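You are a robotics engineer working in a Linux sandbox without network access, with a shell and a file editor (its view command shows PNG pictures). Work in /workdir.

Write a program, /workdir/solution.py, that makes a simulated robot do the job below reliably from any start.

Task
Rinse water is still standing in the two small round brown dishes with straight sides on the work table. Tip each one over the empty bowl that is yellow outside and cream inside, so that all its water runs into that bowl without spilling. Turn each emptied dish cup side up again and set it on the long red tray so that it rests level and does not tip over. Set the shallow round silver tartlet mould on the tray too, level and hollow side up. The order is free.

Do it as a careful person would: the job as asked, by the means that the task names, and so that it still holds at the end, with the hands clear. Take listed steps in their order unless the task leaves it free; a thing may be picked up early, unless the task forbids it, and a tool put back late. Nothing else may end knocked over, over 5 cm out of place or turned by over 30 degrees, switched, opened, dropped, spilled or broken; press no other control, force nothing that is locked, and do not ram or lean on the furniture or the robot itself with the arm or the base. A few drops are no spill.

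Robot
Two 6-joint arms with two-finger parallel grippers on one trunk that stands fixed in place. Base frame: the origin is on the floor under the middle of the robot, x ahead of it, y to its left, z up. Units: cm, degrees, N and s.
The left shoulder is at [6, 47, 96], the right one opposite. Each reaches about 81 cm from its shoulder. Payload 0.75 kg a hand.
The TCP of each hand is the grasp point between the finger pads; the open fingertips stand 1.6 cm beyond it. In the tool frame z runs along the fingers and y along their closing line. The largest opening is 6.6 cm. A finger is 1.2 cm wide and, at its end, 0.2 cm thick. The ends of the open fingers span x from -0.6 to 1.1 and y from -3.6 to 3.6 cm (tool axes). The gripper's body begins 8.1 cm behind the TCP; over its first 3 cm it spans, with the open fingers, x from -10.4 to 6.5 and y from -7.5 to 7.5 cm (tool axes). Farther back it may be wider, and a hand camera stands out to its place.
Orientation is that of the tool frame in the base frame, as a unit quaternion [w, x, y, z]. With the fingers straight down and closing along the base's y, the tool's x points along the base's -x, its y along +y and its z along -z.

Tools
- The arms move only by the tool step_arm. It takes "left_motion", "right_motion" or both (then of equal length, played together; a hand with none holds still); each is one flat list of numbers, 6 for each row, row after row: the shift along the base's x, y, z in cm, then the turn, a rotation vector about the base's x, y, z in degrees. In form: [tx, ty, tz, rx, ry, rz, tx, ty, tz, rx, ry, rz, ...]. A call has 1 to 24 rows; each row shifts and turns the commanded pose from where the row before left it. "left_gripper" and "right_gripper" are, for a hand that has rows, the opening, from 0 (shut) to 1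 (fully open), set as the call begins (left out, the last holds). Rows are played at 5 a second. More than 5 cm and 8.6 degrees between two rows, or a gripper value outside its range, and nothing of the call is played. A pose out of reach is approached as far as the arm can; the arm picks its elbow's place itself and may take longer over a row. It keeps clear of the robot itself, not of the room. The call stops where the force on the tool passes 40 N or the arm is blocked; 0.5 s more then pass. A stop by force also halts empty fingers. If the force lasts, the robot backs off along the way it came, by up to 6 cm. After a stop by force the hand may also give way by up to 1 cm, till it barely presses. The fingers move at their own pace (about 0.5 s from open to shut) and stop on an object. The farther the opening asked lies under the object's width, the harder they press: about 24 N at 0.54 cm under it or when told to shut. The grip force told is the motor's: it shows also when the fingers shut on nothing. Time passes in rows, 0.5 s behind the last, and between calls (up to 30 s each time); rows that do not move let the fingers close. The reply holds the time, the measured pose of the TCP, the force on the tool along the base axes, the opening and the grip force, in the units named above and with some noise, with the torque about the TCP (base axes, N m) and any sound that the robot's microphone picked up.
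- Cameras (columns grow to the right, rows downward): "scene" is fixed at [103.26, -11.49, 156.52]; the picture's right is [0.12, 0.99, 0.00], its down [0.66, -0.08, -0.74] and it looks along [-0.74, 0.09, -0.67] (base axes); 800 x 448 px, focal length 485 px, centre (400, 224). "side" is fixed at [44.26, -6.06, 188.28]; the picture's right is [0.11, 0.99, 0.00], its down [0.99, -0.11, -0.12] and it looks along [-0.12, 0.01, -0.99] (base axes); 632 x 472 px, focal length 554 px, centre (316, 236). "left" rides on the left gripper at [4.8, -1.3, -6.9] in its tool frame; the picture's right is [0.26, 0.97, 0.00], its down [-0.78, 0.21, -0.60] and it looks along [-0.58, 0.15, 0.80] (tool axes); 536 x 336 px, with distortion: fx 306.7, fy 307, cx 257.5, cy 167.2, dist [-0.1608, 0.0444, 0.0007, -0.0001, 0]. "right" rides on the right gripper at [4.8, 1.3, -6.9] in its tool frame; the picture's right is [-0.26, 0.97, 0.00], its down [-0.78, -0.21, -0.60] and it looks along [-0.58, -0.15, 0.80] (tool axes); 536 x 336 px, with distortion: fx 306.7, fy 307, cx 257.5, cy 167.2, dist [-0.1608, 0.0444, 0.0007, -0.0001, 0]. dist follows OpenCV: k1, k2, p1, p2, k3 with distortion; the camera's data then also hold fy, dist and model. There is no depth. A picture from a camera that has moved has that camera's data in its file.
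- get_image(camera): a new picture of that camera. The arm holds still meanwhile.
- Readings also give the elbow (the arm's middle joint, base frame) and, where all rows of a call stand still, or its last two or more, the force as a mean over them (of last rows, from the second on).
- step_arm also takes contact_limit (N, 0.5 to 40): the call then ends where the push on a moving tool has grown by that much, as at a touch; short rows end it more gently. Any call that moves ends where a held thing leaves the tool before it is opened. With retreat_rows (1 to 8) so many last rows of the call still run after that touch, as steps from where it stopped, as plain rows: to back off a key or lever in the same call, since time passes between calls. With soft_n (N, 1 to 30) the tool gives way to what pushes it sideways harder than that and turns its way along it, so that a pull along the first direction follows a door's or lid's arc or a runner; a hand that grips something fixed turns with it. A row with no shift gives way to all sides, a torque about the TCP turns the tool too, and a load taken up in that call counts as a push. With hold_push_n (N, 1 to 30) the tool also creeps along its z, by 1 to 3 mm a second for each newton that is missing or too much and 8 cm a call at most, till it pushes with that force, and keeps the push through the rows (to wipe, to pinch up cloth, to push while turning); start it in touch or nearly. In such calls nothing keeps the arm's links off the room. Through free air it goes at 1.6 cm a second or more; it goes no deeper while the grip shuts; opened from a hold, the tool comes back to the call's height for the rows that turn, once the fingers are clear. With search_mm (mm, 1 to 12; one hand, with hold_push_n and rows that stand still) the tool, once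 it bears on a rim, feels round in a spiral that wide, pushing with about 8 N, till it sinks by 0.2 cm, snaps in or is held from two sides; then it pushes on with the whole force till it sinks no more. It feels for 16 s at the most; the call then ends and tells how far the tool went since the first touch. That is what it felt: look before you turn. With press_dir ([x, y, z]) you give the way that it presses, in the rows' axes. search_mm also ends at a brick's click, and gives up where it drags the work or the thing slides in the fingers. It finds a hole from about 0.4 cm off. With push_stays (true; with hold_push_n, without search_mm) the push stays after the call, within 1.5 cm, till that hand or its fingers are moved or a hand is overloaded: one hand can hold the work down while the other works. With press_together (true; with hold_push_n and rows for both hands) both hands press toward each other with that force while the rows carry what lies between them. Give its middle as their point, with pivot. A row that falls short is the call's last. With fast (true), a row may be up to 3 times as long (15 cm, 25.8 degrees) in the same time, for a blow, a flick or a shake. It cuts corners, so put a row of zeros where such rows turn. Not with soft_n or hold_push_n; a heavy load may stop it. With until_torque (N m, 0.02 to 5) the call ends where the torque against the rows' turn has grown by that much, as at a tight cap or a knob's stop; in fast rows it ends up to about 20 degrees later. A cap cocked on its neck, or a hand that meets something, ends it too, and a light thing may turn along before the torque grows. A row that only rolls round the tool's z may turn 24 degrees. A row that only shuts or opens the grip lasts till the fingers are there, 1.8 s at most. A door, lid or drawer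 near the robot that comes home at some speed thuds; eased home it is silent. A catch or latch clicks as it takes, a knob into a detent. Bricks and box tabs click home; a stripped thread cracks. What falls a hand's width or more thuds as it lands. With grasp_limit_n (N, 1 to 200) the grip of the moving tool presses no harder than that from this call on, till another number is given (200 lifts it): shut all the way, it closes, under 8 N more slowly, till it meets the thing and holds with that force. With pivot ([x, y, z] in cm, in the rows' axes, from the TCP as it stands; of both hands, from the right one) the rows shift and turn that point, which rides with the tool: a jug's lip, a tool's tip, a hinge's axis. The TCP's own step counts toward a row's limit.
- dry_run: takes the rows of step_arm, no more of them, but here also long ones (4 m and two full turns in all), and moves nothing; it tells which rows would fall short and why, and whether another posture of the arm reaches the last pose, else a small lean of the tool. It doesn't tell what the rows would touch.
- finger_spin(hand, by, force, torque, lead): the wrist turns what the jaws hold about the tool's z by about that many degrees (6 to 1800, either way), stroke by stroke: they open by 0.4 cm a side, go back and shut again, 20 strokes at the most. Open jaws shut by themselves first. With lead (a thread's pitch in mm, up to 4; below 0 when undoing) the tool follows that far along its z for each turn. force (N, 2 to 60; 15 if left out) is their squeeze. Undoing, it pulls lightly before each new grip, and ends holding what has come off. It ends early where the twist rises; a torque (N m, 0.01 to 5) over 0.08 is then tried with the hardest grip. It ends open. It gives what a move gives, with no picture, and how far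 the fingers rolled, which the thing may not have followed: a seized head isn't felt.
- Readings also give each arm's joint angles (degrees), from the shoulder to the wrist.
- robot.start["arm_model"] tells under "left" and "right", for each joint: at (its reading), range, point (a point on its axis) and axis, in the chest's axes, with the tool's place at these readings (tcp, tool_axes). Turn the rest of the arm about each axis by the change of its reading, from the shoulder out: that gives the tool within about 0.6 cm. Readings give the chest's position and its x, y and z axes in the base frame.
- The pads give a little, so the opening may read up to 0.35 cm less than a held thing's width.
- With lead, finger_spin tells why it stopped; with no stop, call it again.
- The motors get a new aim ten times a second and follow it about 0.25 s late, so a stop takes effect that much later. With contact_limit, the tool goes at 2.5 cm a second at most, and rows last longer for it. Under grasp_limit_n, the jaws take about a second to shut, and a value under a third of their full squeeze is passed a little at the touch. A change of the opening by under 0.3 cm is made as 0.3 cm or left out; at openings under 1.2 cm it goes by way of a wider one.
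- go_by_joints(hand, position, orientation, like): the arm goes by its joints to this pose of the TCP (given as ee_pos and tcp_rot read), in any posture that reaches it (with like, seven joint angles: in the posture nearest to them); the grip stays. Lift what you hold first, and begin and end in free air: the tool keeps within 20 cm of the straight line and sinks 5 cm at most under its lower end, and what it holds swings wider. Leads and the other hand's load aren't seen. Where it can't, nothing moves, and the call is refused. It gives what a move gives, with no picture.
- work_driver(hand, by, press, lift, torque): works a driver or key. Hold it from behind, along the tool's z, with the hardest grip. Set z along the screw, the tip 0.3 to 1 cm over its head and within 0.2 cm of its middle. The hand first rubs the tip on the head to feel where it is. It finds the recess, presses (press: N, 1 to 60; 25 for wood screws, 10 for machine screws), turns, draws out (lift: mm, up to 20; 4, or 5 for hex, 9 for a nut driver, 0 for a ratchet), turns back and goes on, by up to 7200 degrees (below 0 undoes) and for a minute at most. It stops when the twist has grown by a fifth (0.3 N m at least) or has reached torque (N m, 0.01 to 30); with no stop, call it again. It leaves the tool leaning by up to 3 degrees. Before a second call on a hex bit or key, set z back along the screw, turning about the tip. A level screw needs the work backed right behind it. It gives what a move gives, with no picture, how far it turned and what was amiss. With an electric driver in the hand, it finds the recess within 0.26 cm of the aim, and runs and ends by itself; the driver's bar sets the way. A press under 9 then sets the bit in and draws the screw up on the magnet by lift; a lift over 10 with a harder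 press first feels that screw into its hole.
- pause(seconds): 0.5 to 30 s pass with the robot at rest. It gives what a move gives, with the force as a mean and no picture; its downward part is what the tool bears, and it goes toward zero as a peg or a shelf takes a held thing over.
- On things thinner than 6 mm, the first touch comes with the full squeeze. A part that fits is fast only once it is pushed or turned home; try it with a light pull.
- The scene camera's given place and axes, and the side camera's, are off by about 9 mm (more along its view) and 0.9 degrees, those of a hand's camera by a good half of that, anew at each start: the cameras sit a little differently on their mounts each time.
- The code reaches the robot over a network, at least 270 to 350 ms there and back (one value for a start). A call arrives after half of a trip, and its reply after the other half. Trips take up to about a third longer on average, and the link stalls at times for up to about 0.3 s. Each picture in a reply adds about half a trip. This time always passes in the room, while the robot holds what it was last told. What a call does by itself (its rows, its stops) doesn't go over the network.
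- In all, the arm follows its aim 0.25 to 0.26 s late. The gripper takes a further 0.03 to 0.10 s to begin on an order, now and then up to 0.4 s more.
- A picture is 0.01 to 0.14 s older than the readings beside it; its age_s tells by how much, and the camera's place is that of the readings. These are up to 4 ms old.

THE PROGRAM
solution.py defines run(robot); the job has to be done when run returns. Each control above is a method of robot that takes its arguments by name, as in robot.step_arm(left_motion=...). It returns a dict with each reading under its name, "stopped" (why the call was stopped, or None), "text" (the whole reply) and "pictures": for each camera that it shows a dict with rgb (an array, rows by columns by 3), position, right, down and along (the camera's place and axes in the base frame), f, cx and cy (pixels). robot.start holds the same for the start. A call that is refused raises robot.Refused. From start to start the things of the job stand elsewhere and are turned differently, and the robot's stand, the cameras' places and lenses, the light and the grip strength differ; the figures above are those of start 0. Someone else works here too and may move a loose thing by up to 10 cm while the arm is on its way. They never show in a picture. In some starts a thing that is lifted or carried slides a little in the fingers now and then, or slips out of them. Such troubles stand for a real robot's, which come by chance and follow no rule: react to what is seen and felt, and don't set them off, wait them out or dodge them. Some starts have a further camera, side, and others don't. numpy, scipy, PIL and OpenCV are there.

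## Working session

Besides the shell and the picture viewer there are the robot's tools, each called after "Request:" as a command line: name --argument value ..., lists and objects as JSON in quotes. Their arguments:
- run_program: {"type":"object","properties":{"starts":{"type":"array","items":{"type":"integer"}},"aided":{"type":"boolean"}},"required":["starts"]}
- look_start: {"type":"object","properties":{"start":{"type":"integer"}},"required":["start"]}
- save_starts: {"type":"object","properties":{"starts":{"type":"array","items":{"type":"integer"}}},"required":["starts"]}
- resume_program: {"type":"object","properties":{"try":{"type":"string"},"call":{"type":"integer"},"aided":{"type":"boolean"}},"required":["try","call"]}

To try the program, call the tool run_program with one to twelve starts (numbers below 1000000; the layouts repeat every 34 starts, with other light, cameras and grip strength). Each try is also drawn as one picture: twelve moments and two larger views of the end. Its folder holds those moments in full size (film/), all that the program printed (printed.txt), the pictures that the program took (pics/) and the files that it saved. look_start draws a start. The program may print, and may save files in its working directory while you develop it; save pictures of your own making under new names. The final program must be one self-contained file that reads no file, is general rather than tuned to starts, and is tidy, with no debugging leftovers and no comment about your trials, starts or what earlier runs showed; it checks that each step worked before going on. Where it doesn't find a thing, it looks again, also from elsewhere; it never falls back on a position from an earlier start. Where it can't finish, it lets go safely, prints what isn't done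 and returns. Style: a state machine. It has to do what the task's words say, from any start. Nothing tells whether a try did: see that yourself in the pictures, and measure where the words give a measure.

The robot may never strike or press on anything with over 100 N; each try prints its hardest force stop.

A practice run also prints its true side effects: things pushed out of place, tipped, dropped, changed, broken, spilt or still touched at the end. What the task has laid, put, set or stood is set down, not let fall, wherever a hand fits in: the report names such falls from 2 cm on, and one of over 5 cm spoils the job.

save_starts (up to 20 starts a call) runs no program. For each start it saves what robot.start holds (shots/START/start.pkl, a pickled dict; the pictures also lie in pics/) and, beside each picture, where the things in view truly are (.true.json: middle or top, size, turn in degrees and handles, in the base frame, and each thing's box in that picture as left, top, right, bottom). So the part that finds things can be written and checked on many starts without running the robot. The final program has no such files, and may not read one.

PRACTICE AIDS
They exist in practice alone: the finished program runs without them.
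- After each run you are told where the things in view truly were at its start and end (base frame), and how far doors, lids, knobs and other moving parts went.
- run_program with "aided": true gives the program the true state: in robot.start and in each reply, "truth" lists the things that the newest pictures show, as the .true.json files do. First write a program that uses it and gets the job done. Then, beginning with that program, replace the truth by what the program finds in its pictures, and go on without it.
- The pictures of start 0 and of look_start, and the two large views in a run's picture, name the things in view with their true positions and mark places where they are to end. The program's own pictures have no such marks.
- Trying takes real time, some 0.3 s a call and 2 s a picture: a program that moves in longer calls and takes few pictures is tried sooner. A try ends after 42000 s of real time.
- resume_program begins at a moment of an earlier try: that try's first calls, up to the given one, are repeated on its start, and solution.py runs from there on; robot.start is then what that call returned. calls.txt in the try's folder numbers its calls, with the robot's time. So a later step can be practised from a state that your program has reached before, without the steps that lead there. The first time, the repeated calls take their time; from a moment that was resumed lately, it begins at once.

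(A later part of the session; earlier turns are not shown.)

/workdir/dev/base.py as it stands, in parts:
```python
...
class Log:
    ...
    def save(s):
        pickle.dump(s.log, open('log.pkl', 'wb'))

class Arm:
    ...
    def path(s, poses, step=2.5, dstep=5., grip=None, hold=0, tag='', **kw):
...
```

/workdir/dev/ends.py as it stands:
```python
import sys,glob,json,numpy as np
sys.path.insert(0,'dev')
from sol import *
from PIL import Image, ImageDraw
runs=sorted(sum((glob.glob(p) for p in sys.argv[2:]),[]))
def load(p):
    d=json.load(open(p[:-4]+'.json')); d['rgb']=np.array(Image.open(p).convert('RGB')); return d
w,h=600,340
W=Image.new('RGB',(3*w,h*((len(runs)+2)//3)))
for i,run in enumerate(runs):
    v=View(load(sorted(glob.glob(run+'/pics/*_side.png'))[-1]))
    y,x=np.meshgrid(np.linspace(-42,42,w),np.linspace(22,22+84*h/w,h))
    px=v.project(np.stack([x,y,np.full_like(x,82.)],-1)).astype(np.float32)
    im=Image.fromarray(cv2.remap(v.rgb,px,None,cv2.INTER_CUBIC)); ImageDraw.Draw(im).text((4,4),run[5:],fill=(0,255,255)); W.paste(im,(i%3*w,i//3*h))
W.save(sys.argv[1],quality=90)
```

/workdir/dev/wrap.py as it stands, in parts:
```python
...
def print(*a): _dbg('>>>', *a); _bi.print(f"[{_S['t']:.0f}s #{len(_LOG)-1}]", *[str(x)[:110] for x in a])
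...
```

View /workdir/view/c657.jpg

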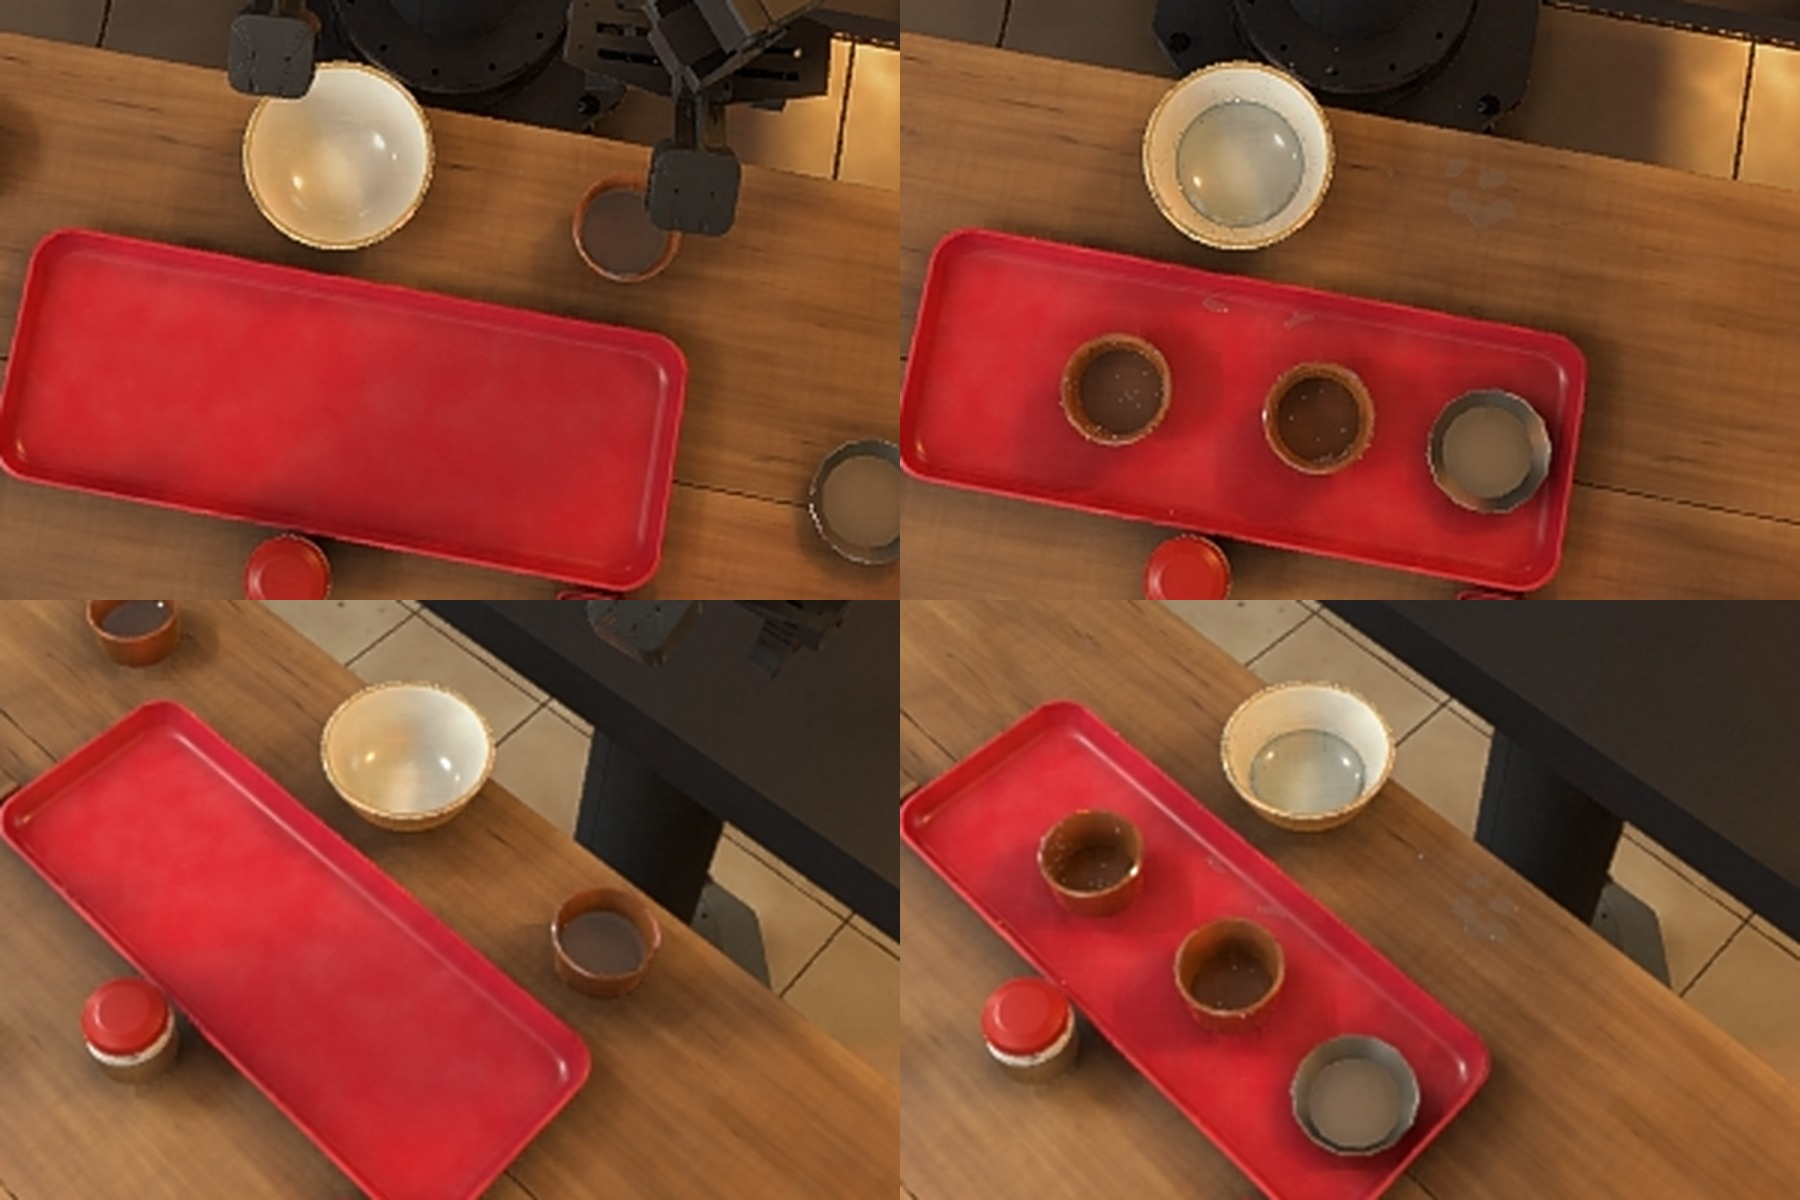

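Request:
run_program --starts '[658,659,660,661,662,663,664,665,666,667,668,669]'

```text
start 658: the program ran to its end; ended at 286 s after 158 calls; force stops 0; side effects: something was spilt; picture: runs/032_start658/film.png
truly, at the start (base frame, cm): ramekin middle [36.0, 17.3, 82.1], turned 24.0 degrees; yellow prep bowl middle [35.5, 0.6, 83.1], turned 178.0 degrees; serving tray middle [54.0, -1.5, 81.4], turned 180.0 degrees; ramekin middle [34.0, -17.8, 82.1], turned 30.0 degrees; tartlet mould middle [48.0, 31.8, 81.0], turned -113.0 degrees; cherry stoner plunger middle [71.0, 21.0, 96.8], slid to -0.0 (shut 0.0, open 3.4); pepper mill crank middle [65.0, 41.6, 95.5], turned to -0.0 degrees (shut 0.0, open 360.0)
truly, at the end (base frame, cm): ramekin middle [53.6, 3.9, 82.5], turned -16.0 degrees; yellow prep bowl middle [35.5, 0.6, 83.1], turned 178.0 degrees; serving tray middle [53.9, -1.4, 81.4], turned -180.0 degrees; ramekin middle [54.3, -7.3, 82.5], turned -33.0 degrees; tartlet mould middle [58.0, 15.3, 81.4], turned -100.0 degrees
truly, parts that move: cherry stoner plunger slides from 0 (shut) to 34 (open) mm: -0 at the start, -0 to -0 on the way, -0 at the end; pepper mill crank turns from 0 (shut) to 360 (open) degrees: -0 at the start, -0 to -0 on the way, -0 at the end; dial turns from 0 (shut) to 355 (open) degrees: 0 at the start, 0 to 0 on the way, 0 at the end; nutcracker lever turns from 0 (shut) to 75 (open) degrees: -0 at the start, -0 to -0 on the way, -0 at the end
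over_bowl: stopped in row 5 (right hand): the held thing left the tool; the commanded pose is now the measured one
Done: both dishes are emptied and on the tray with the mould.
A full dish slipped out of the fingers on the way, so water may have been spilt.

start 659: the program ran to its end; ended at 270 s after 145 calls; force stops 0; side effects: none; picture: runs/032_start659/film.png
truly, at the start (base frame, cm): ramekin middle [35.1, 21.5, 82.1], turned -174.0 degrees; yellow prep bowl middle [35.9, -2.1, 83.1], turned 95.0 degrees; serving tray middle [54.0, -1.5, 81.4], turned 180.0 degrees; ramekin middle [39.4, -33.8, 82.1], turned -170.0 degrees; tartlet mould middle [45.1, 39.3, 81.0], turned -173.0 degrees
truly, at the end (base frame, cm): ramekin middle [53.7, 3.0, 82.5], turned 156.0 degrees; yellow prep bowl middle [35.9, -2.1, 83.1], turned 95.0 degrees; serving tray middle [54.0, -1.5, 81.4], turned -180.0 degrees; ramekin middle [53.5, -9.6, 82.5], turned -129.0 degrees; tartlet mould middle [51.9, 14.9, 81.4], turned -179.0 degrees
truly, parts that move: pepper mill crank turns from 0 (shut) to 360 (open) degrees: -0 at the start, -0 to -0 on the way, -0 at the end; cherry stoner plunger slides from 0 (shut) to 34 (open) mm: -0 at the start, -0 to -0 on the way, -0 at the end; dial turns from 0 (shut) to 355 (open) degrees: 0 at the start, 0 to 0 on the way, 0 at the end; nutcracker lever turns from 0 (shut) to 75 (open) degrees: -0 at the start, -0 to -0 on the way, -0 at the end
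Done: both dishes are emptied and on the tray with the mould.

start 660: the program ran to its end; ended at 270 s after 147 calls; force stops 0; side effects: none; picture: runs/032_start660/film.png
truly, at the start (base frame, cm): ramekin middle [35.3, 28.9, 82.1], turned -108.0 degrees; yellow prep bowl middle [36.0, 0.0, 83.1], turned 90.0 degrees; serving tray middle [54.0, 3.5, 81.4], turned 180.0 degrees; ramekin middle [42.9, -29.9, 82.1], turned 144.0 degrees; tartlet mould middle [47.6, 42.8, 81.0], turned -39.0 degrees; cherry stoner plunger middle [71.0, 26.0, 96.8], slid to -0.0 (shut 0.0, open 3.4); pepper mill crank middle [65.0, 46.6, 95.5], turned to -0.0 degrees (shut 0.0, open 360.0)
truly, at the end (base frame, cm): ramekin middle [54.4, 9.7, 82.5], turned -155.0 degrees; yellow prep bowl middle [36.0, 0.0, 83.1], turned 90.0 degrees; serving tray middle [53.9, 3.6, 81.4], turned -180.0 degrees; ramekin middle [53.5, -8.3, 82.5], turned 174.0 degrees; tartlet mould middle [53.7, 22.4, 81.4], turned -26.0 degrees
truly, parts that move: cherry stoner plunger slides from 0 (shut) to 34 (open) mm: -0 at the start, -0 to -0 on the way, -0 at the end; pepper mill crank turns from 0 (shut) to 360 (open) degrees: -0 at the start, -0 to -0 on the way, -0 at the end; dial turns from 0 (shut) to 355 (open) degrees: 0 at the start, 0 to 0 on the way, 0 at the end; nutcracker lever turns from 0 (shut) to 75 (open) degrees: -0 at the start, -0 to -0 on the way, -0 at the end
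Done: both dishes are emptied and on the tray with the mould.

start 661: the program ran to its end; ended at 303 s after 159 calls; force stops 0; side effects: none; picture: runs/032_start661/film.png
truly, at the start (base frame, cm): ramekin middle [34.2, 12.5, 82.1], turned -74.0 degrees; yellow prep bowl middle [36.0, -5.0, 83.1], turned 90.0 degrees; serving tray middle [54.0, -1.5, 81.4], turned 180.0 degrees; ramekin middle [45.7, -33.5, 82.1], turned 153.0 degrees; tartlet mould middle [49.4, 32.6, 81.0], turned 44.0 degrees
truly, at the end (base frame, cm): ramekin middle [55.2, 5.6, 82.5], turned -33.0 degrees; yellow prep bowl middle [37.2, 1.6, 83.1], turned 90.0 degrees; serving tray middle [54.0, -1.5, 81.4], turned -180.0 degrees; ramekin middle [53.9, -9.2, 82.5], turned 149.0 degrees; tartlet mould middle [53.5, 16.9, 81.4], turned 58.0 degrees
truly, parts that move: pepper mill crank turns from 0 (shut) to 360 (open) degrees: -0 at the start, -0 to -0 on the way, -0 at the end; cherry stoner plunger slides from 0 (shut) to 34 (open) mm: -0 at the start, -0 to -0 on the way, -0 at the end; dial turns from 0 (shut) to 355 (open) degrees: 0 at the start, 0 to 0 on the way, 0 at the end; nutcracker lever turns from 0 (shut) to 75 (open) degrees: -0 at the start, -0 to -0 on the way, -0 at the end; coffee mill crank turns from 0 (shut) to 360 (open) degrees: -0 at the start, -0 to -0 on the way, -0 at the end
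approach: the dish is not where it was seen
Done: both dishes are emptied and on the tray with the mould.

start 662: the program ran to its end; ended at 261 s after 146 calls; force stops 0; side effects: none; picture: runs/032_start662/film.png
truly, at the start (base frame, cm): ramekin middle [33.6, 19.9, 82.1], turned -16.0 degrees; yellow prep bowl middle [36.0, -5.0, 83.1], turned 90.0 degrees; serving tray middle [54.0, -1.5, 81.4], turned -180.0 degrees; ramekin middle [36.2, -28.2, 82.1], turned -93.0 degrees; tartlet mould middle [50.7, 40.8, 81.0], turned 147.0 degrees; cherry stoner plunger middle [71.0, 21.0, 96.8], slid to -0.0 (shut 0.0, open 3.4)
truly, at the end (base frame, cm): ramekin middle [53.4, 5.4, 82.5], turned -38.0 degrees; yellow prep bowl middle [36.0, -5.0, 83.1], turned 90.0 degrees; serving tray middle [53.9, -1.3, 81.4], turned -180.0 degrees; ramekin middle [53.3, -9.2, 82.5], turned -63.0 degrees; tartlet mould middle [54.1, 18.0, 81.4], turned 167.0 degrees
truly, parts that move: cherry stoner plunger slides from 0 (shut) to 34 (open) mm: -0 at the start, -0 to -0 on the way, -0 at the end; pepper mill crank turns from 0 (shut) to 360 (open) degrees: -0 at the start, -0 to -0 on the way, -0 at the end; salad spinner lid crank turns from 0 (shut) to 360 (open) degrees: 0 at the start, 0 to 0 on the way, 0 at the end; dial turns from 0 (shut) to 355 (open) degrees: 0 at the start, 0 to 0 on the way, 0 at the end; nutcracker lever turns from 0 (shut) to 75 (open) degrees: -0 at the start, -0 to -0 on the way, -0 at the end
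Done: both dishes are emptied and on the tray with the mould.

start 663: the program ran to its end; ended at 275 s after 148 calls; force stops 0; side effects: none; picture: runs/032_start663/film.png
truly, at the start (base frame, cm): ramekin middle [33.5, 17.6, 82.1], turned 174.0 degrees; yellow prep bowl middle [36.0, 0.0, 83.1], turned 90.0 degrees; serving tray middle [54.0, 3.5, 81.4], turned -180.0 degrees; ramekin middle [35.6, -31.1, 82.1], turned -34.0 degrees; tartlet mould middle [41.2, 38.8, 81.0], turned 3.0 degrees; cherry stoner plunger middle [71.0, 26.0, 96.8], slid to -0.0 (shut 0.0, open 3.4)
truly, at the end (base frame, cm): ramekin middle [53.1, 8.5, 82.5], turned 146.0 degrees; yellow prep bowl middle [36.0, 0.0, 83.1], turned 90.0 degrees; serving tray middle [53.9, 3.7, 81.4], turned -180.0 degrees; ramekin middle [54.1, -8.7, 82.5], turned 6.0 degrees; tartlet mould middle [52.1, 20.6, 81.4], turned 10.0 degrees
truly, parts that move: cherry stoner plunger slides from 0 (shut) to 34 (open) mm: -0 at the start, -0 to -0 on the way, -0 at the end; pepper mill crank turns from 0 (shut) to 360 (open) degrees: -0 at the start, -0 to -0 on the way, -0 at the end; dial turns from 0 (shut) to 355 (open) degrees: 0 at the start, 0 to 0 on the way, 0 at the end; nutcracker lever turns from 0 (shut) to 75 (open) degrees: -0 at the start, -0 to -0 on the way, -0 at the end
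Done: both dishes are emptied and on the tray with the mould.

start 664: the program ran to its end; ended at 264 s after 146 calls; force stops 0; side effects: none; picture: runs/032_start664/film.png
truly, at the start (base frame, cm): ramekin middle [37.8, 11.7, 82.1], turned 155.0 degrees; yellow prep bowl middle [36.0, -5.0, 83.1], turned 90.0 degrees; serving tray middle [54.0, -1.5, 81.4], turned 180.0 degrees; ramekin middle [37.2, -29.6, 82.1], turned 162.0 degrees; tartlet mould middle [39.2, 42.1, 81.0], turned -55.0 degrees
truly, at the end (base frame, cm): ramekin middle [53.5, 5.1, 82.5], turned 126.0 degrees; yellow prep bowl middle [36.0, -5.0, 83.1], turned 90.0 degrees; serving tray middle [53.8, -1.3, 81.4], turned -180.0 degrees; ramekin middle [53.2, -8.9, 82.5], turned -156.0 degrees; tartlet mould middle [53.5, 17.0, 81.4], turned -56.0 degrees
truly, parts that move: pepper mill crank turns from 0 (shut) to 360 (open) degrees: -0 at the start, -0 to -0 on the way, -0 at the end; cherry stoner plunger slides from 0 (shut) to 34 (open) mm: -0 at the start, -0 to -0 on the way, -0 at the end; dial turns from 0 (shut) to 355 (open) degrees: 0 at the start, 0 to 0 on the way, 0 at the end; nutcracker lever turns from 0 (shut) to 75 (open) degrees: -0 at the start, -0 to -0 on the way, -0 at the end
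Done: both dishes are emptied and on the tray with the mould.

start 665: the program ran to its end; ended at 249 s after 142 calls; force stops 0; side effects: none; picture: runs/032_start665/film.png
truly, at the start (base frame, cm): ramekin middle [35.7, 15.3, 82.1], turned 57.0 degrees; yellow prep bowl middle [35.4, -11.0, 83.1], turned -174.0 degrees; serving tray middle [54.0, -1.5, 81.4], turned -180.0 degrees; ramekin middle [35.1, -37.8, 82.1], turned 105.0 degrees; tartlet mould middle [42.4, 33.2, 81.0], turned -8.0 degrees; cherry stoner plunger middle [71.0, 21.0, 96.8], slid to -0.0 (shut 0.0, open 3.4); pepper mill crank middle [65.0, 41.6, 95.5], turned to -0.0 degrees (shut 0.0, open 360.0)
truly, at the end (base frame, cm): ramekin middle [52.4, -7.4, 82.5], turned 8.0 degrees; yellow prep bowl middle [35.4, -11.0, 83.1], turned -174.0 degrees; serving tray middle [53.6, -1.1, 81.4], turned -179.0 degrees; ramekin middle [53.2, -18.2, 82.5], turned 82.0 degrees; tartlet mould middle [52.7, 15.9, 81.4], turned 9.0 degrees
truly, parts that move: cherry stoner plunger slides from 0 (shut) to 34 (open) mm: -0 at the start, -0 to -0 on the way, -0 at the end; pepper mill crank turns from 0 (shut) to 360 (open) degrees: -0 at the start, -0 to -0 on the way, -0 at the end; dial turns from 0 (shut) to 355 (open) degrees: 0 at the start, 0 to 0 on the way, 0 at the end; nutcracker lever turns from 0 (shut) to 75 (open) degrees: -0 at the start, -0 to -0 on the way, -0 at the end
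Done: both dishes are emptied and on the tray with the mould.

start 666: the program ran to its end; ended at 270 s after 146 calls; force stops 0; side effects: none; picture: runs/032_start666/film.png
truly, at the start (base frame, cm): ramekin middle [36.8, 16.7, 82.1], turned 100.0 degrees; yellow prep bowl middle [35.8, -1.8, 83.1], turned -176.0 degrees; serving tray middle [54.0, -1.5, 81.4], turned 180.0 degrees; ramekin middle [34.1, -18.7, 82.1], turned 20.0 degrees; tartlet mould middle [55.6, 30.9, 81.0], turned 39.0 degrees; cherry stoner plunger middle [71.0, 21.0, 96.8], slid to -0.0 (shut 0.0, open 3.4); pepper mill crank middle [65.0, 41.6, 95.5], turned to -0.0 degrees (shut 0.0, open 360.0)
truly, at the end (base frame, cm): ramekin middle [54.2, 5.0, 82.5], turned 138.0 degrees; yellow prep bowl middle [35.8, -1.8, 83.1], turned -176.0 degrees; serving tray middle [54.1, -1.6, 81.4], turned 180.0 degrees; ramekin middle [54.4, -9.2, 82.5], turned 45.0 degrees; tartlet mould middle [53.0, 17.1, 81.4], turned 60.0 degrees
truly, parts that move: cherry stoner plunger slides from 0 (shut) to 34 (open) mm: -0 at the start, -0 to -0 on the way, -0 at the end; pepper mill crank turns from 0 (shut) to 360 (open) degrees: -0 at the start, -0 to -0 on the way, -0 at the end; dial turns from 0 (shut) to 355 (open) degrees: 0 at the start, 0 to 0 on the way, 0 at the end; nutcracker lever turns from 0 (shut) to 75 (open) degrees: -0 at the start, -0 to -0 on the way, -0 at the end
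Done: both dishes are emptied and on the tray with the mould.

start 667: the program ran to its end; ended at 278 s after 153 calls; force stops 0; side effects: none; picture: runs/032_start667/film.png
truly, at the start (base frame, cm): ramekin middle [35.1, 13.2, 82.1], turned -176.0 degrees; yellow prep bowl middle [36.0, -5.0, 83.1], turned 90.0 degrees; serving tray middle [54.0, -1.5, 81.4], turned 180.0 degrees; ramekin middle [39.6, -38.4, 82.1], turned -50.0 degrees; tartlet mould middle [54.6, 33.5, 81.0], turned 61.0 degrees
truly, at the end (base frame, cm): ramekin middle [55.0, -8.7, 82.5], turned 151.0 degrees; yellow prep bowl middle [36.0, -5.0, 83.1], turned 90.0 degrees; serving tray middle [54.0, -1.5, 81.4], turned -180.0 degrees; ramekin middle [54.4, -19.2, 82.5], turned -10.0 degrees; tartlet mould middle [53.1, 16.0, 81.4], turned 3.0 degrees
truly, parts that move: pepper mill crank turns from 0 (shut) to 360 (open) degrees: -0 at the start, -0 to -0 on the way, -0 at the end; cherry stoner plunger slides from 0 (shut) to 34 (open) mm: -0 at the start, -0 to -0 on the way, -0 at the end; dial turns from 0 (shut) to 355 (open) degrees: 0 at the start, 0 to 0 on the way, 0 at the end; nutcracker lever turns from 0 (shut) to 75 (open) degrees: -0 at the start, -0 to -0 on the way, -0 at the end
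line_up: the mould has left its place
Done: both dishes are emptied and on the tray with the mould.

start 668: the program ran to its end; ended at 258 s after 140 calls; force stops 0; side effects: none; picture: runs/032_start668/film.png
truly, at the start (base frame, cm): ramekin middle [35.9, 13.1, 82.1], turned -125.0 degrees; yellow prep bowl middle [35.5, -4.5, 83.1], turned -85.0 degrees; serving tray middle [54.0, -1.5, 81.4], turned 180.0 degrees; ramekin middle [33.9, -27.1, 82.1], turned 160.0 degrees; tartlet mould middle [54.0, 34.3, 81.0], turned 99.0 degrees; cherry stoner plunger middle [71.0, 21.0, 96.8], slid to -0.0 (shut 0.0, open 3.4); pepper mill crank middle [65.0, 41.6, 95.5], turned to -0.0 degrees (shut 0.0, open 360.0)
truly, at the end (base frame, cm): ramekin middle [53.5, 5.1, 82.5], turned -149.0 degrees; yellow prep bowl middle [35.5, -4.5, 83.1], turned -85.0 degrees; serving tray middle [54.0, -1.5, 81.4], turned -180.0 degrees; ramekin middle [53.2, -8.7, 82.5], turned -164.0 degrees; tartlet mould middle [53.5, 17.7, 81.4], turned 119.0 degrees
truly, parts that move: cherry stoner plunger slides from 0 (shut) to 34 (open) mm: -0 at the start, -0 to -0 on the way, -0 at the end; pepper mill crank turns from 0 (shut) to 360 (open) degrees: -0 at the start, -0 to -0 on the way, -0 at the end; dial turns from 0 (shut) to 355 (open) degrees: 0 at the start, 0 to 0 on the way, 0 at the end; nutcracker lever turns from 0 (shut) to 75 (open) degrees: -0 at the start, -0 to -0 on the way, -0 at the end
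Done: both dishes are emptied and on the tray with the mould.

start 669: the program ran to its end; ended at 270 s after 146 calls; force stops 0; side effects: none; picture: runs/032_start669/film.png
truly, at the start (base frame, cm): ramekin middle [36.4, 21.5, 82.1], turned -123.0 degrees; yellow prep bowl middle [36.0, -5.0, 83.1], turned 90.0 degrees; serving tray middle [54.0, -1.5, 81.4], turned -180.0 degrees; ramekin middle [37.3, -29.3, 82.1], turned 48.0 degrees; tartlet mould middle [42.6, 36.5, 81.0], turned -130.0 degrees
truly, at the end (base frame, cm): ramekin middle [53.5, 3.9, 82.5], turned -158.0 degrees; yellow prep bowl middle [36.0, -5.0, 83.1], turned 90.0 degrees; serving tray middle [54.0, -1.5, 81.4], turned -180.0 degrees; ramekin middle [54.0, -9.7, 82.5], turned 96.0 degrees; tartlet mould middle [51.3, 16.3, 81.4], turned -123.0 degrees
truly, parts that move: pepper mill crank turns from 0 (shut) to 360 (open) degrees: -0 at the start, -0 to -0 on the way, -0 at the end; cherry stoner plunger slides from 0 (shut) to 34 (open) mm: -0 at the start, -0 to -0 on the way, -0 at the end; dial turns from 0 (shut) to 355 (open) degrees: 0 at the start, 0 to 0 on the way, 0 at the end; nutcracker lever turns from 0 (shut) to 75 (open) degrees: -0 at the start, -0 to -0 on the way, -0 at the end
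Done: both dishes are emptied and on the tray with the mould.
```

```bash
cd /workdir; export OMP_NUM_THREADS=1 OPENBLAS_NUM_THREADS=1; cmp solution.py dev/final_v8.py && echo same; python3 dev/ends.py view/a.jpg 'runs/032*'; cat runs/032_start661/calls.txt | cut -c1-170 | head -90
```

```text
same
1 0.2 s get_image
2 1.6 s get_image
3 6.3 s step_arm
4 9.8 s step_arm
5 10.2 s get_image
6 11.6 s get_image
7 12.7 s get_image
8 16.3 s step_arm
9 16.7 s get_image
10 19.0 s step_arm
11 20.9 s step_arm
12 22.4 s step_arm
13 23.9 s step_arm
14 25.3 s step_arm
15 26.8 s step_arm
16 28.2 s step_arm
17 29.7 s step_arm
18 32.4 s step_arm
19 34.3 s step_arm
20 34.7 s get_image
21 37.5 s step_arm
22 37.8 s get_image
23 41.1 s step_arm
24 41.5 s get_image
25 42.3 s get_image
26 43.0 s get_image
27 44.3 s step_arm
28 46.3 s step_arm
29 47.8 s step_arm
30 49.2 s step_arm
31 50.7 s step_arm
32 52.1 s step_arm
33 53.6 s step_arm
34 55.0 s step_arm
35 56.4 s step_arm
36 57.9 s step_arm
37 59.3 s step_arm
38 60.9 s step_arm
39 63.0 s step_arm
40 65.4 s step_arm
41 67.3 s step_arm
42 67.9 s get_image
43 69.1 s get_image
44 70.3 s get_image
45 75.5 s step_arm
46 80.2 s step_arm
47 80.6 s get_image
48 82.0 s get_image
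49 83.2 s get_image
50 87.1 s step_arm
51 87.5 s get_image
52 91.6 s step_arm
53 92.0 s get_image
54 98.3 s step_arm
55 98.7 s get_image
56 100.1 s get_image
57 106.0 s step_arm
58 106.5 s get_image
59 107.7 s get_image
60 108.9 s get_image
61 112.4 s step_arm
62 112.8 s get_image
63 115.0 s get_image
64 116.2 s get_image
65 119.6 s step_arm
66 119.9 s get_image
67 122.9 s step_arm
68 124.4 s step_arm
69 128.8 s step_arm
70 130.7 s step_arm
71 131.0 s get_image
72 133.9 s step_arm
73 134.2 s get_image
74 138.2 s step_arm
75 138.5 s get_image
76 139.3 s get_image
77 140.1 s get_image
78 142.5 s step_arm
79 142.9 s get_image
80 149.0 s step_arm
81 149.3 s get_image
82 155.3 s step_arm
83 160.5 s step_arm
84 160.9 s get_image
85 164.6 s step_arm
86 164.9 s get_image
87 165.6 s get_image
88 166.2 s get_image
89 167.5 s step_arm
90 169.6 s step_arm
```

View /workdir/view/a.jpg

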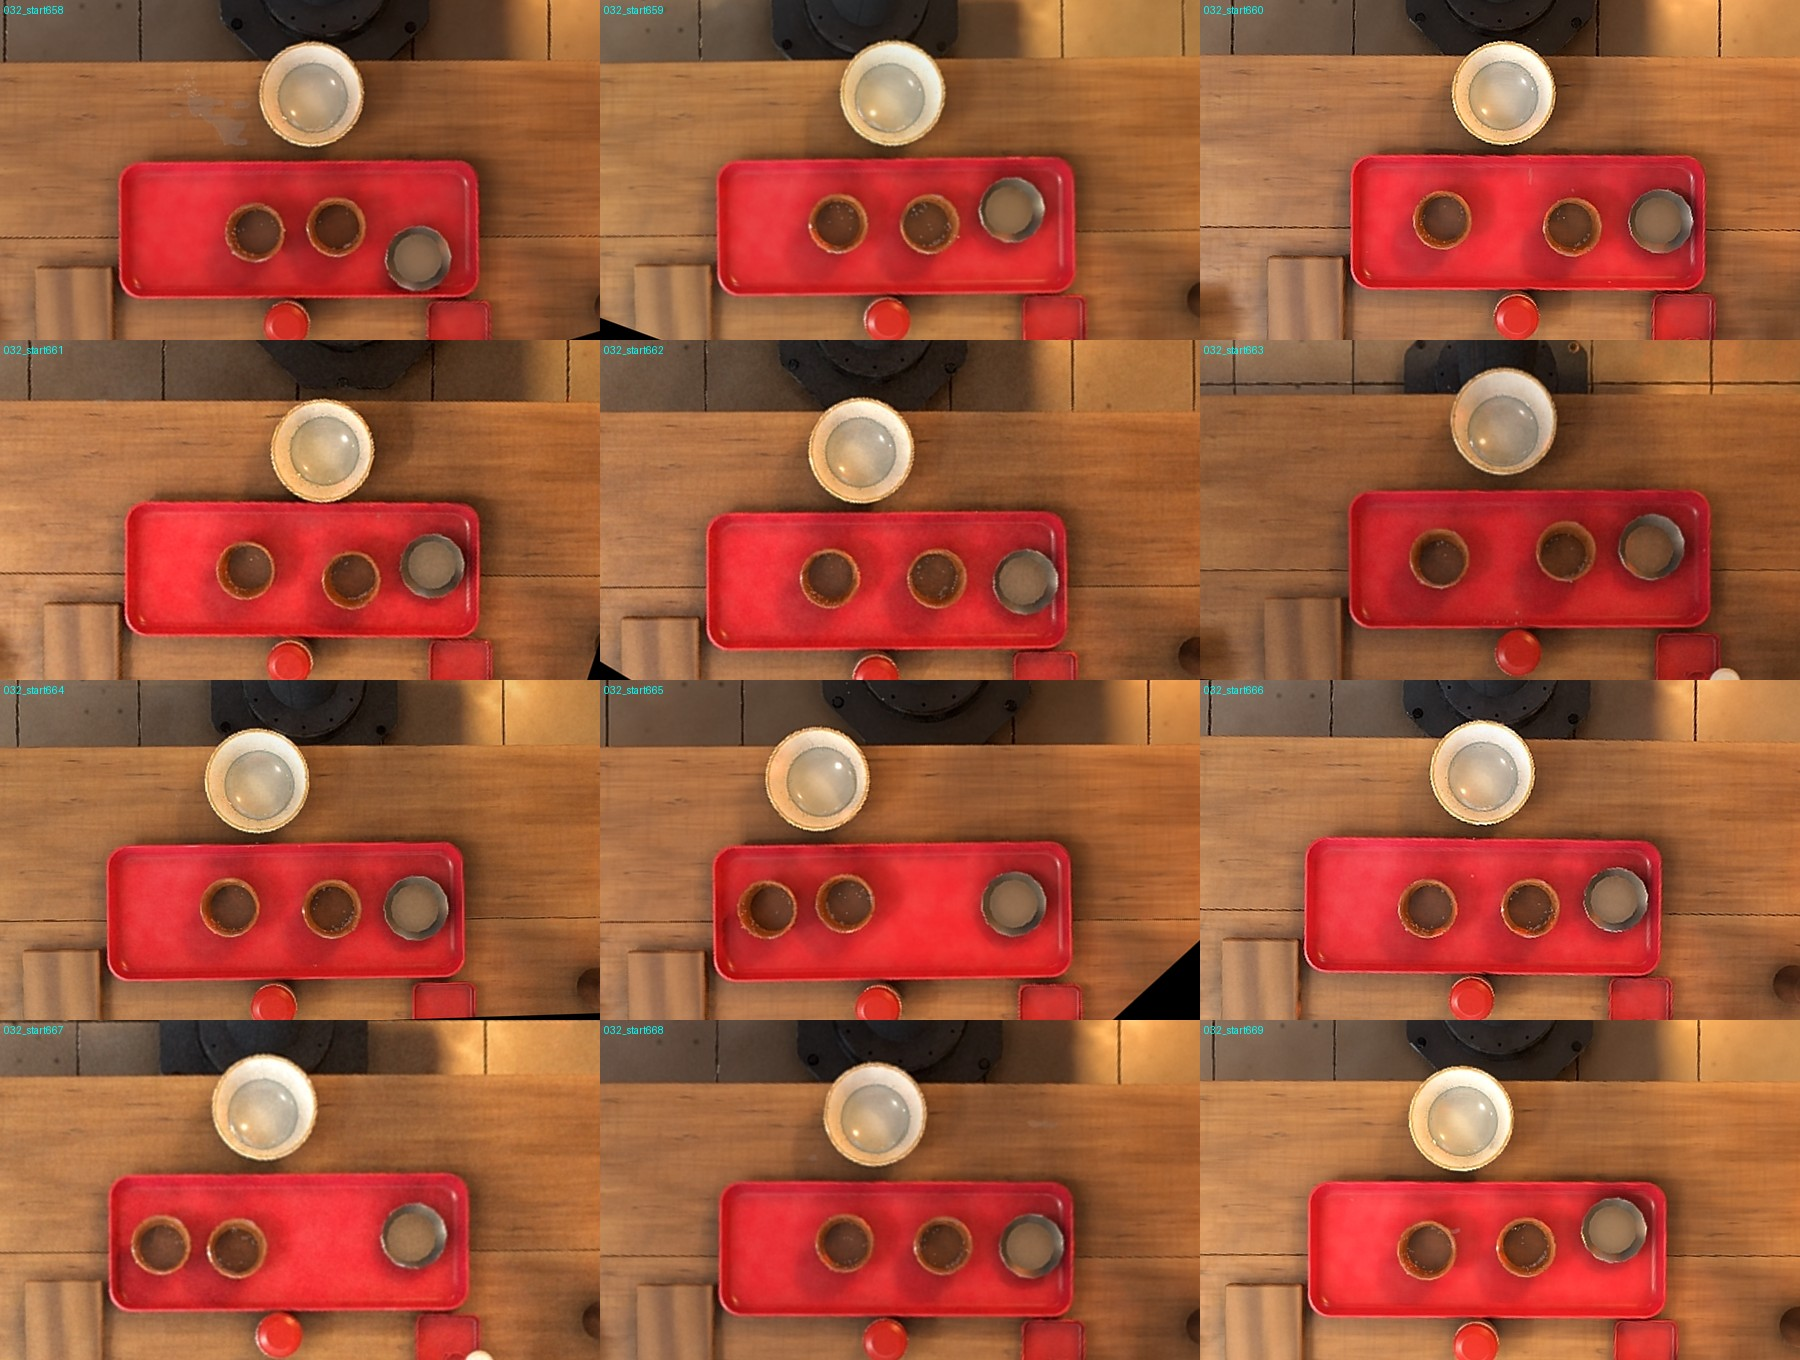

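View /workdir/runs/032_start658/film.png

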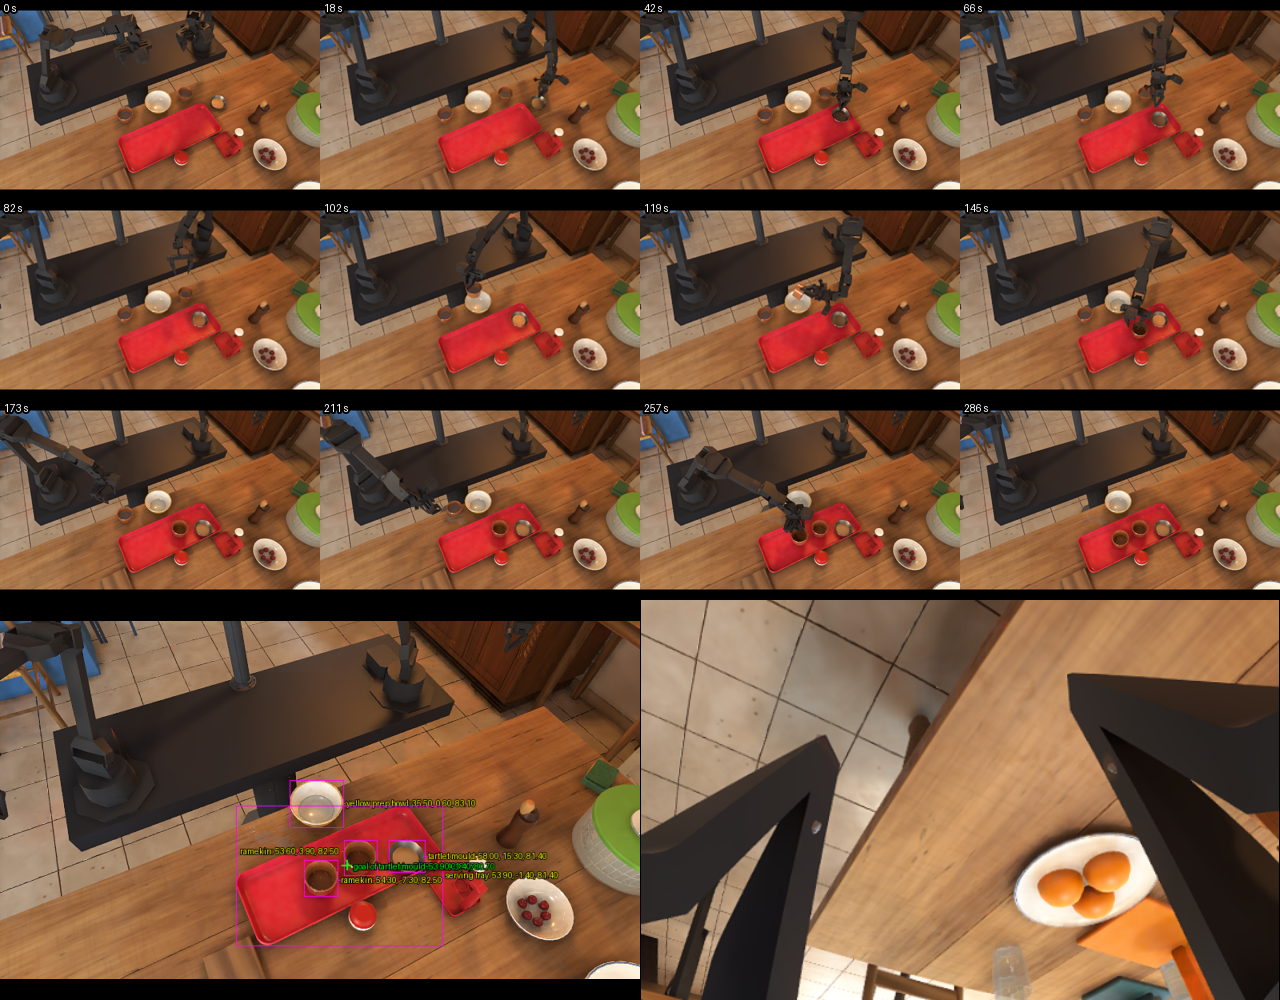

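View /workdir/runs/032_start661/film.png

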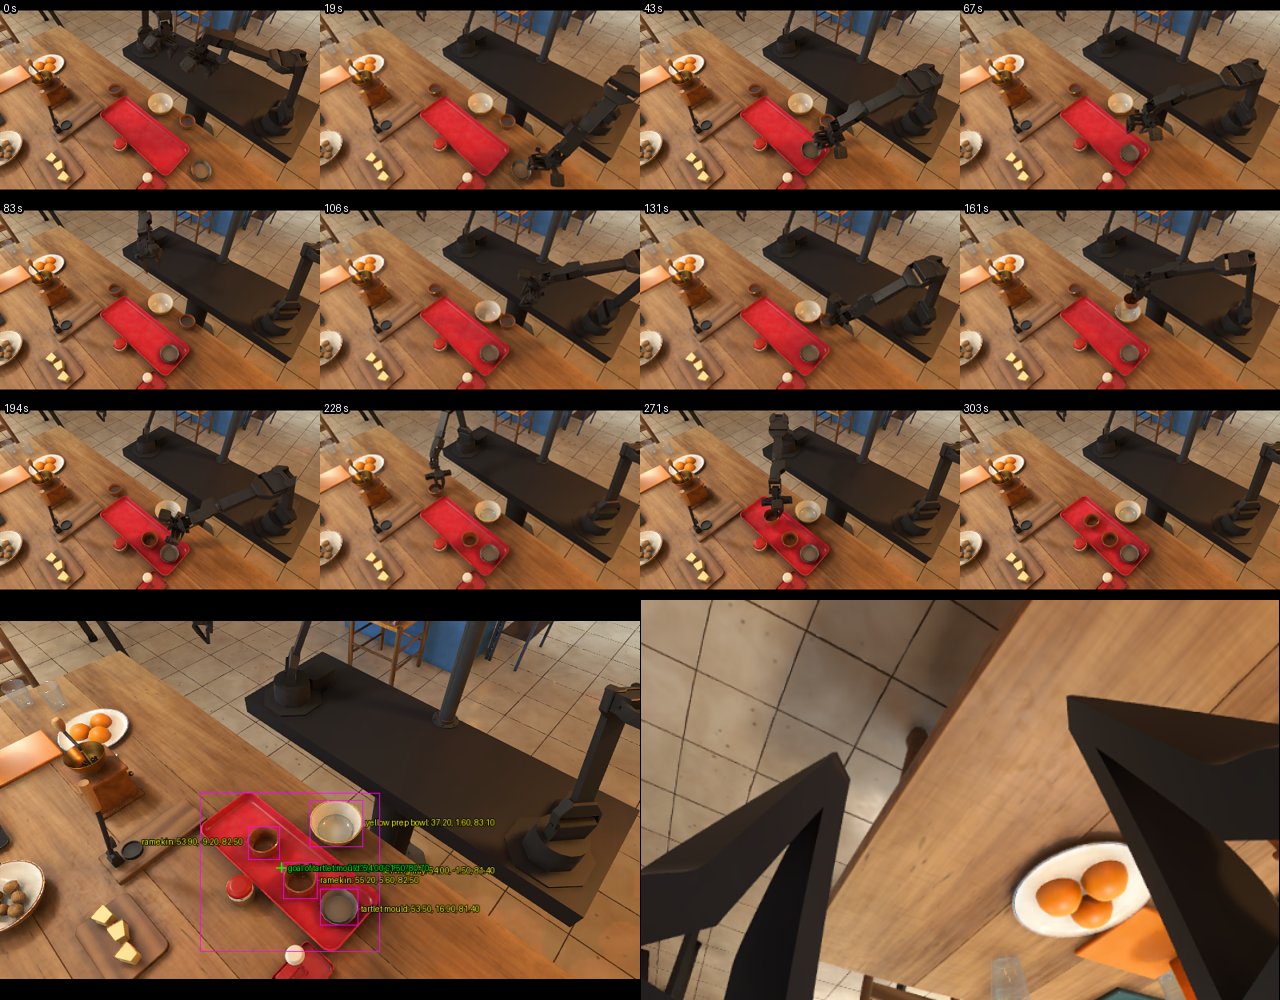

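```bash
cd /workdir; python3 - <<'E'
import glob,json,os,numpy as np
from PIL import Image, ImageDraw
d='runs/032_start661/pics/'
fs=[f for f in sorted(glob.glob(d+'*.png')) if 47<=int(os.path.basename(f)[:3])<=63]
print([os.path.basename(f) for f in fs])
W=Image.new('RGB',(4*450,283*((len(fs)+3)//4)))
for i,f in enumerate(fs):
    j=json.load(open(f[:-4]+'.json')); im=Image.open(f).convert('RGB')
    if 'left' in f or 'right' in f: print(os.path.basename(f),'camera at',j['position'])
    else:
        p=np.array([36,3,84])-np.array(j['position'])
        z=p@np.array(j['along']);u=j['cx']+j['f']*(p@np.array(j['right']))/z;v=j['cy']+j['f']*(p@np.array(j['down']))/z
        im=im.crop((int(u-150),int(v-104),int(u+150),int(v+84)))
    im=im.resize((450,283),Image.LANCZOS); ImageDraw.Draw(im).text((4,4),os.path.basename(f),fill=(0,255,255)); W.paste(im,(i%4*450,i//4*283))
W.save('view/c661.jpg',quality=90)
E
for r in runs/029_* runs/030_* runs/031_* runs/032_*; do cmp -s $r/solution.py solution.py || echo "differs $r"; n=$(grep -v '^Done' $r/printed.txt | tr '\n' '|'); [ -n "$n" ] && echo "$r: $n"; done; ls -d runs/029_* runs/030_* runs/031_* runs/032_* | wc -l; grep -nE 'open\(|pickle|truth|imwrite|\.save\(|time\.sleep' solution.py
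```

```text
['051_left.png', '052_side.png', '053_scene.png', '057_right.png', '059_side.png', '060_scene.png', '062_right.png']
051_left.png camera at [44.26, 11.43, 100.14]
057_right.png camera at [24.27, -25.29, 100.32]
062_right.png camera at [28.45, -3.97, 93.87]
runs/029_start624: line_up: the mould has left its place|
runs/029_start626: line_up: the mould has left its place|lift: the dish has slid to the fingertips|over_bowl: the dish has slid to the fingertips|
runs/029_start629: lift: the dish has slid to the fingertips|
runs/029_start633: line_up: the mould has left its place|
runs/030_start639: lift: the dish has slid to the fingertips|
runs/031_start648: lift: the dish has slid to the fingertips|
runs/031_start653: over_tray: stopped in row 4 (left hand): the held thing left the tool; the commanded pose is now the measured one|
runs/031_start654: over_bowl: stopped in row 13 (right hand): the held thing left the tool; the commanded pose is now the measured one|neither arm has a way to handle the dish|neither arm has a way to handle the dish|Not done: a dish is not emptied|A full dish slipped out of the fingers on the way, so water may have been spilt.|
runs/031_start655: line_up: the mould has left its place|
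runs/031_start656: line_up: the mould has left its place|
runs/031_start657: over_bowl: the dish has slid to the fingertips|
runs/032_start658: over_bowl: stopped in row 5 (right hand): the held thing left the tool; the commanded pose is now the measured one|A full dish slipped out of the fingers on the way, so water may have been spilt.|
runs/032_start661: approach: the dish is not where it was seen|
runs/032_start667: line_up: the mould has left its place|
46
```

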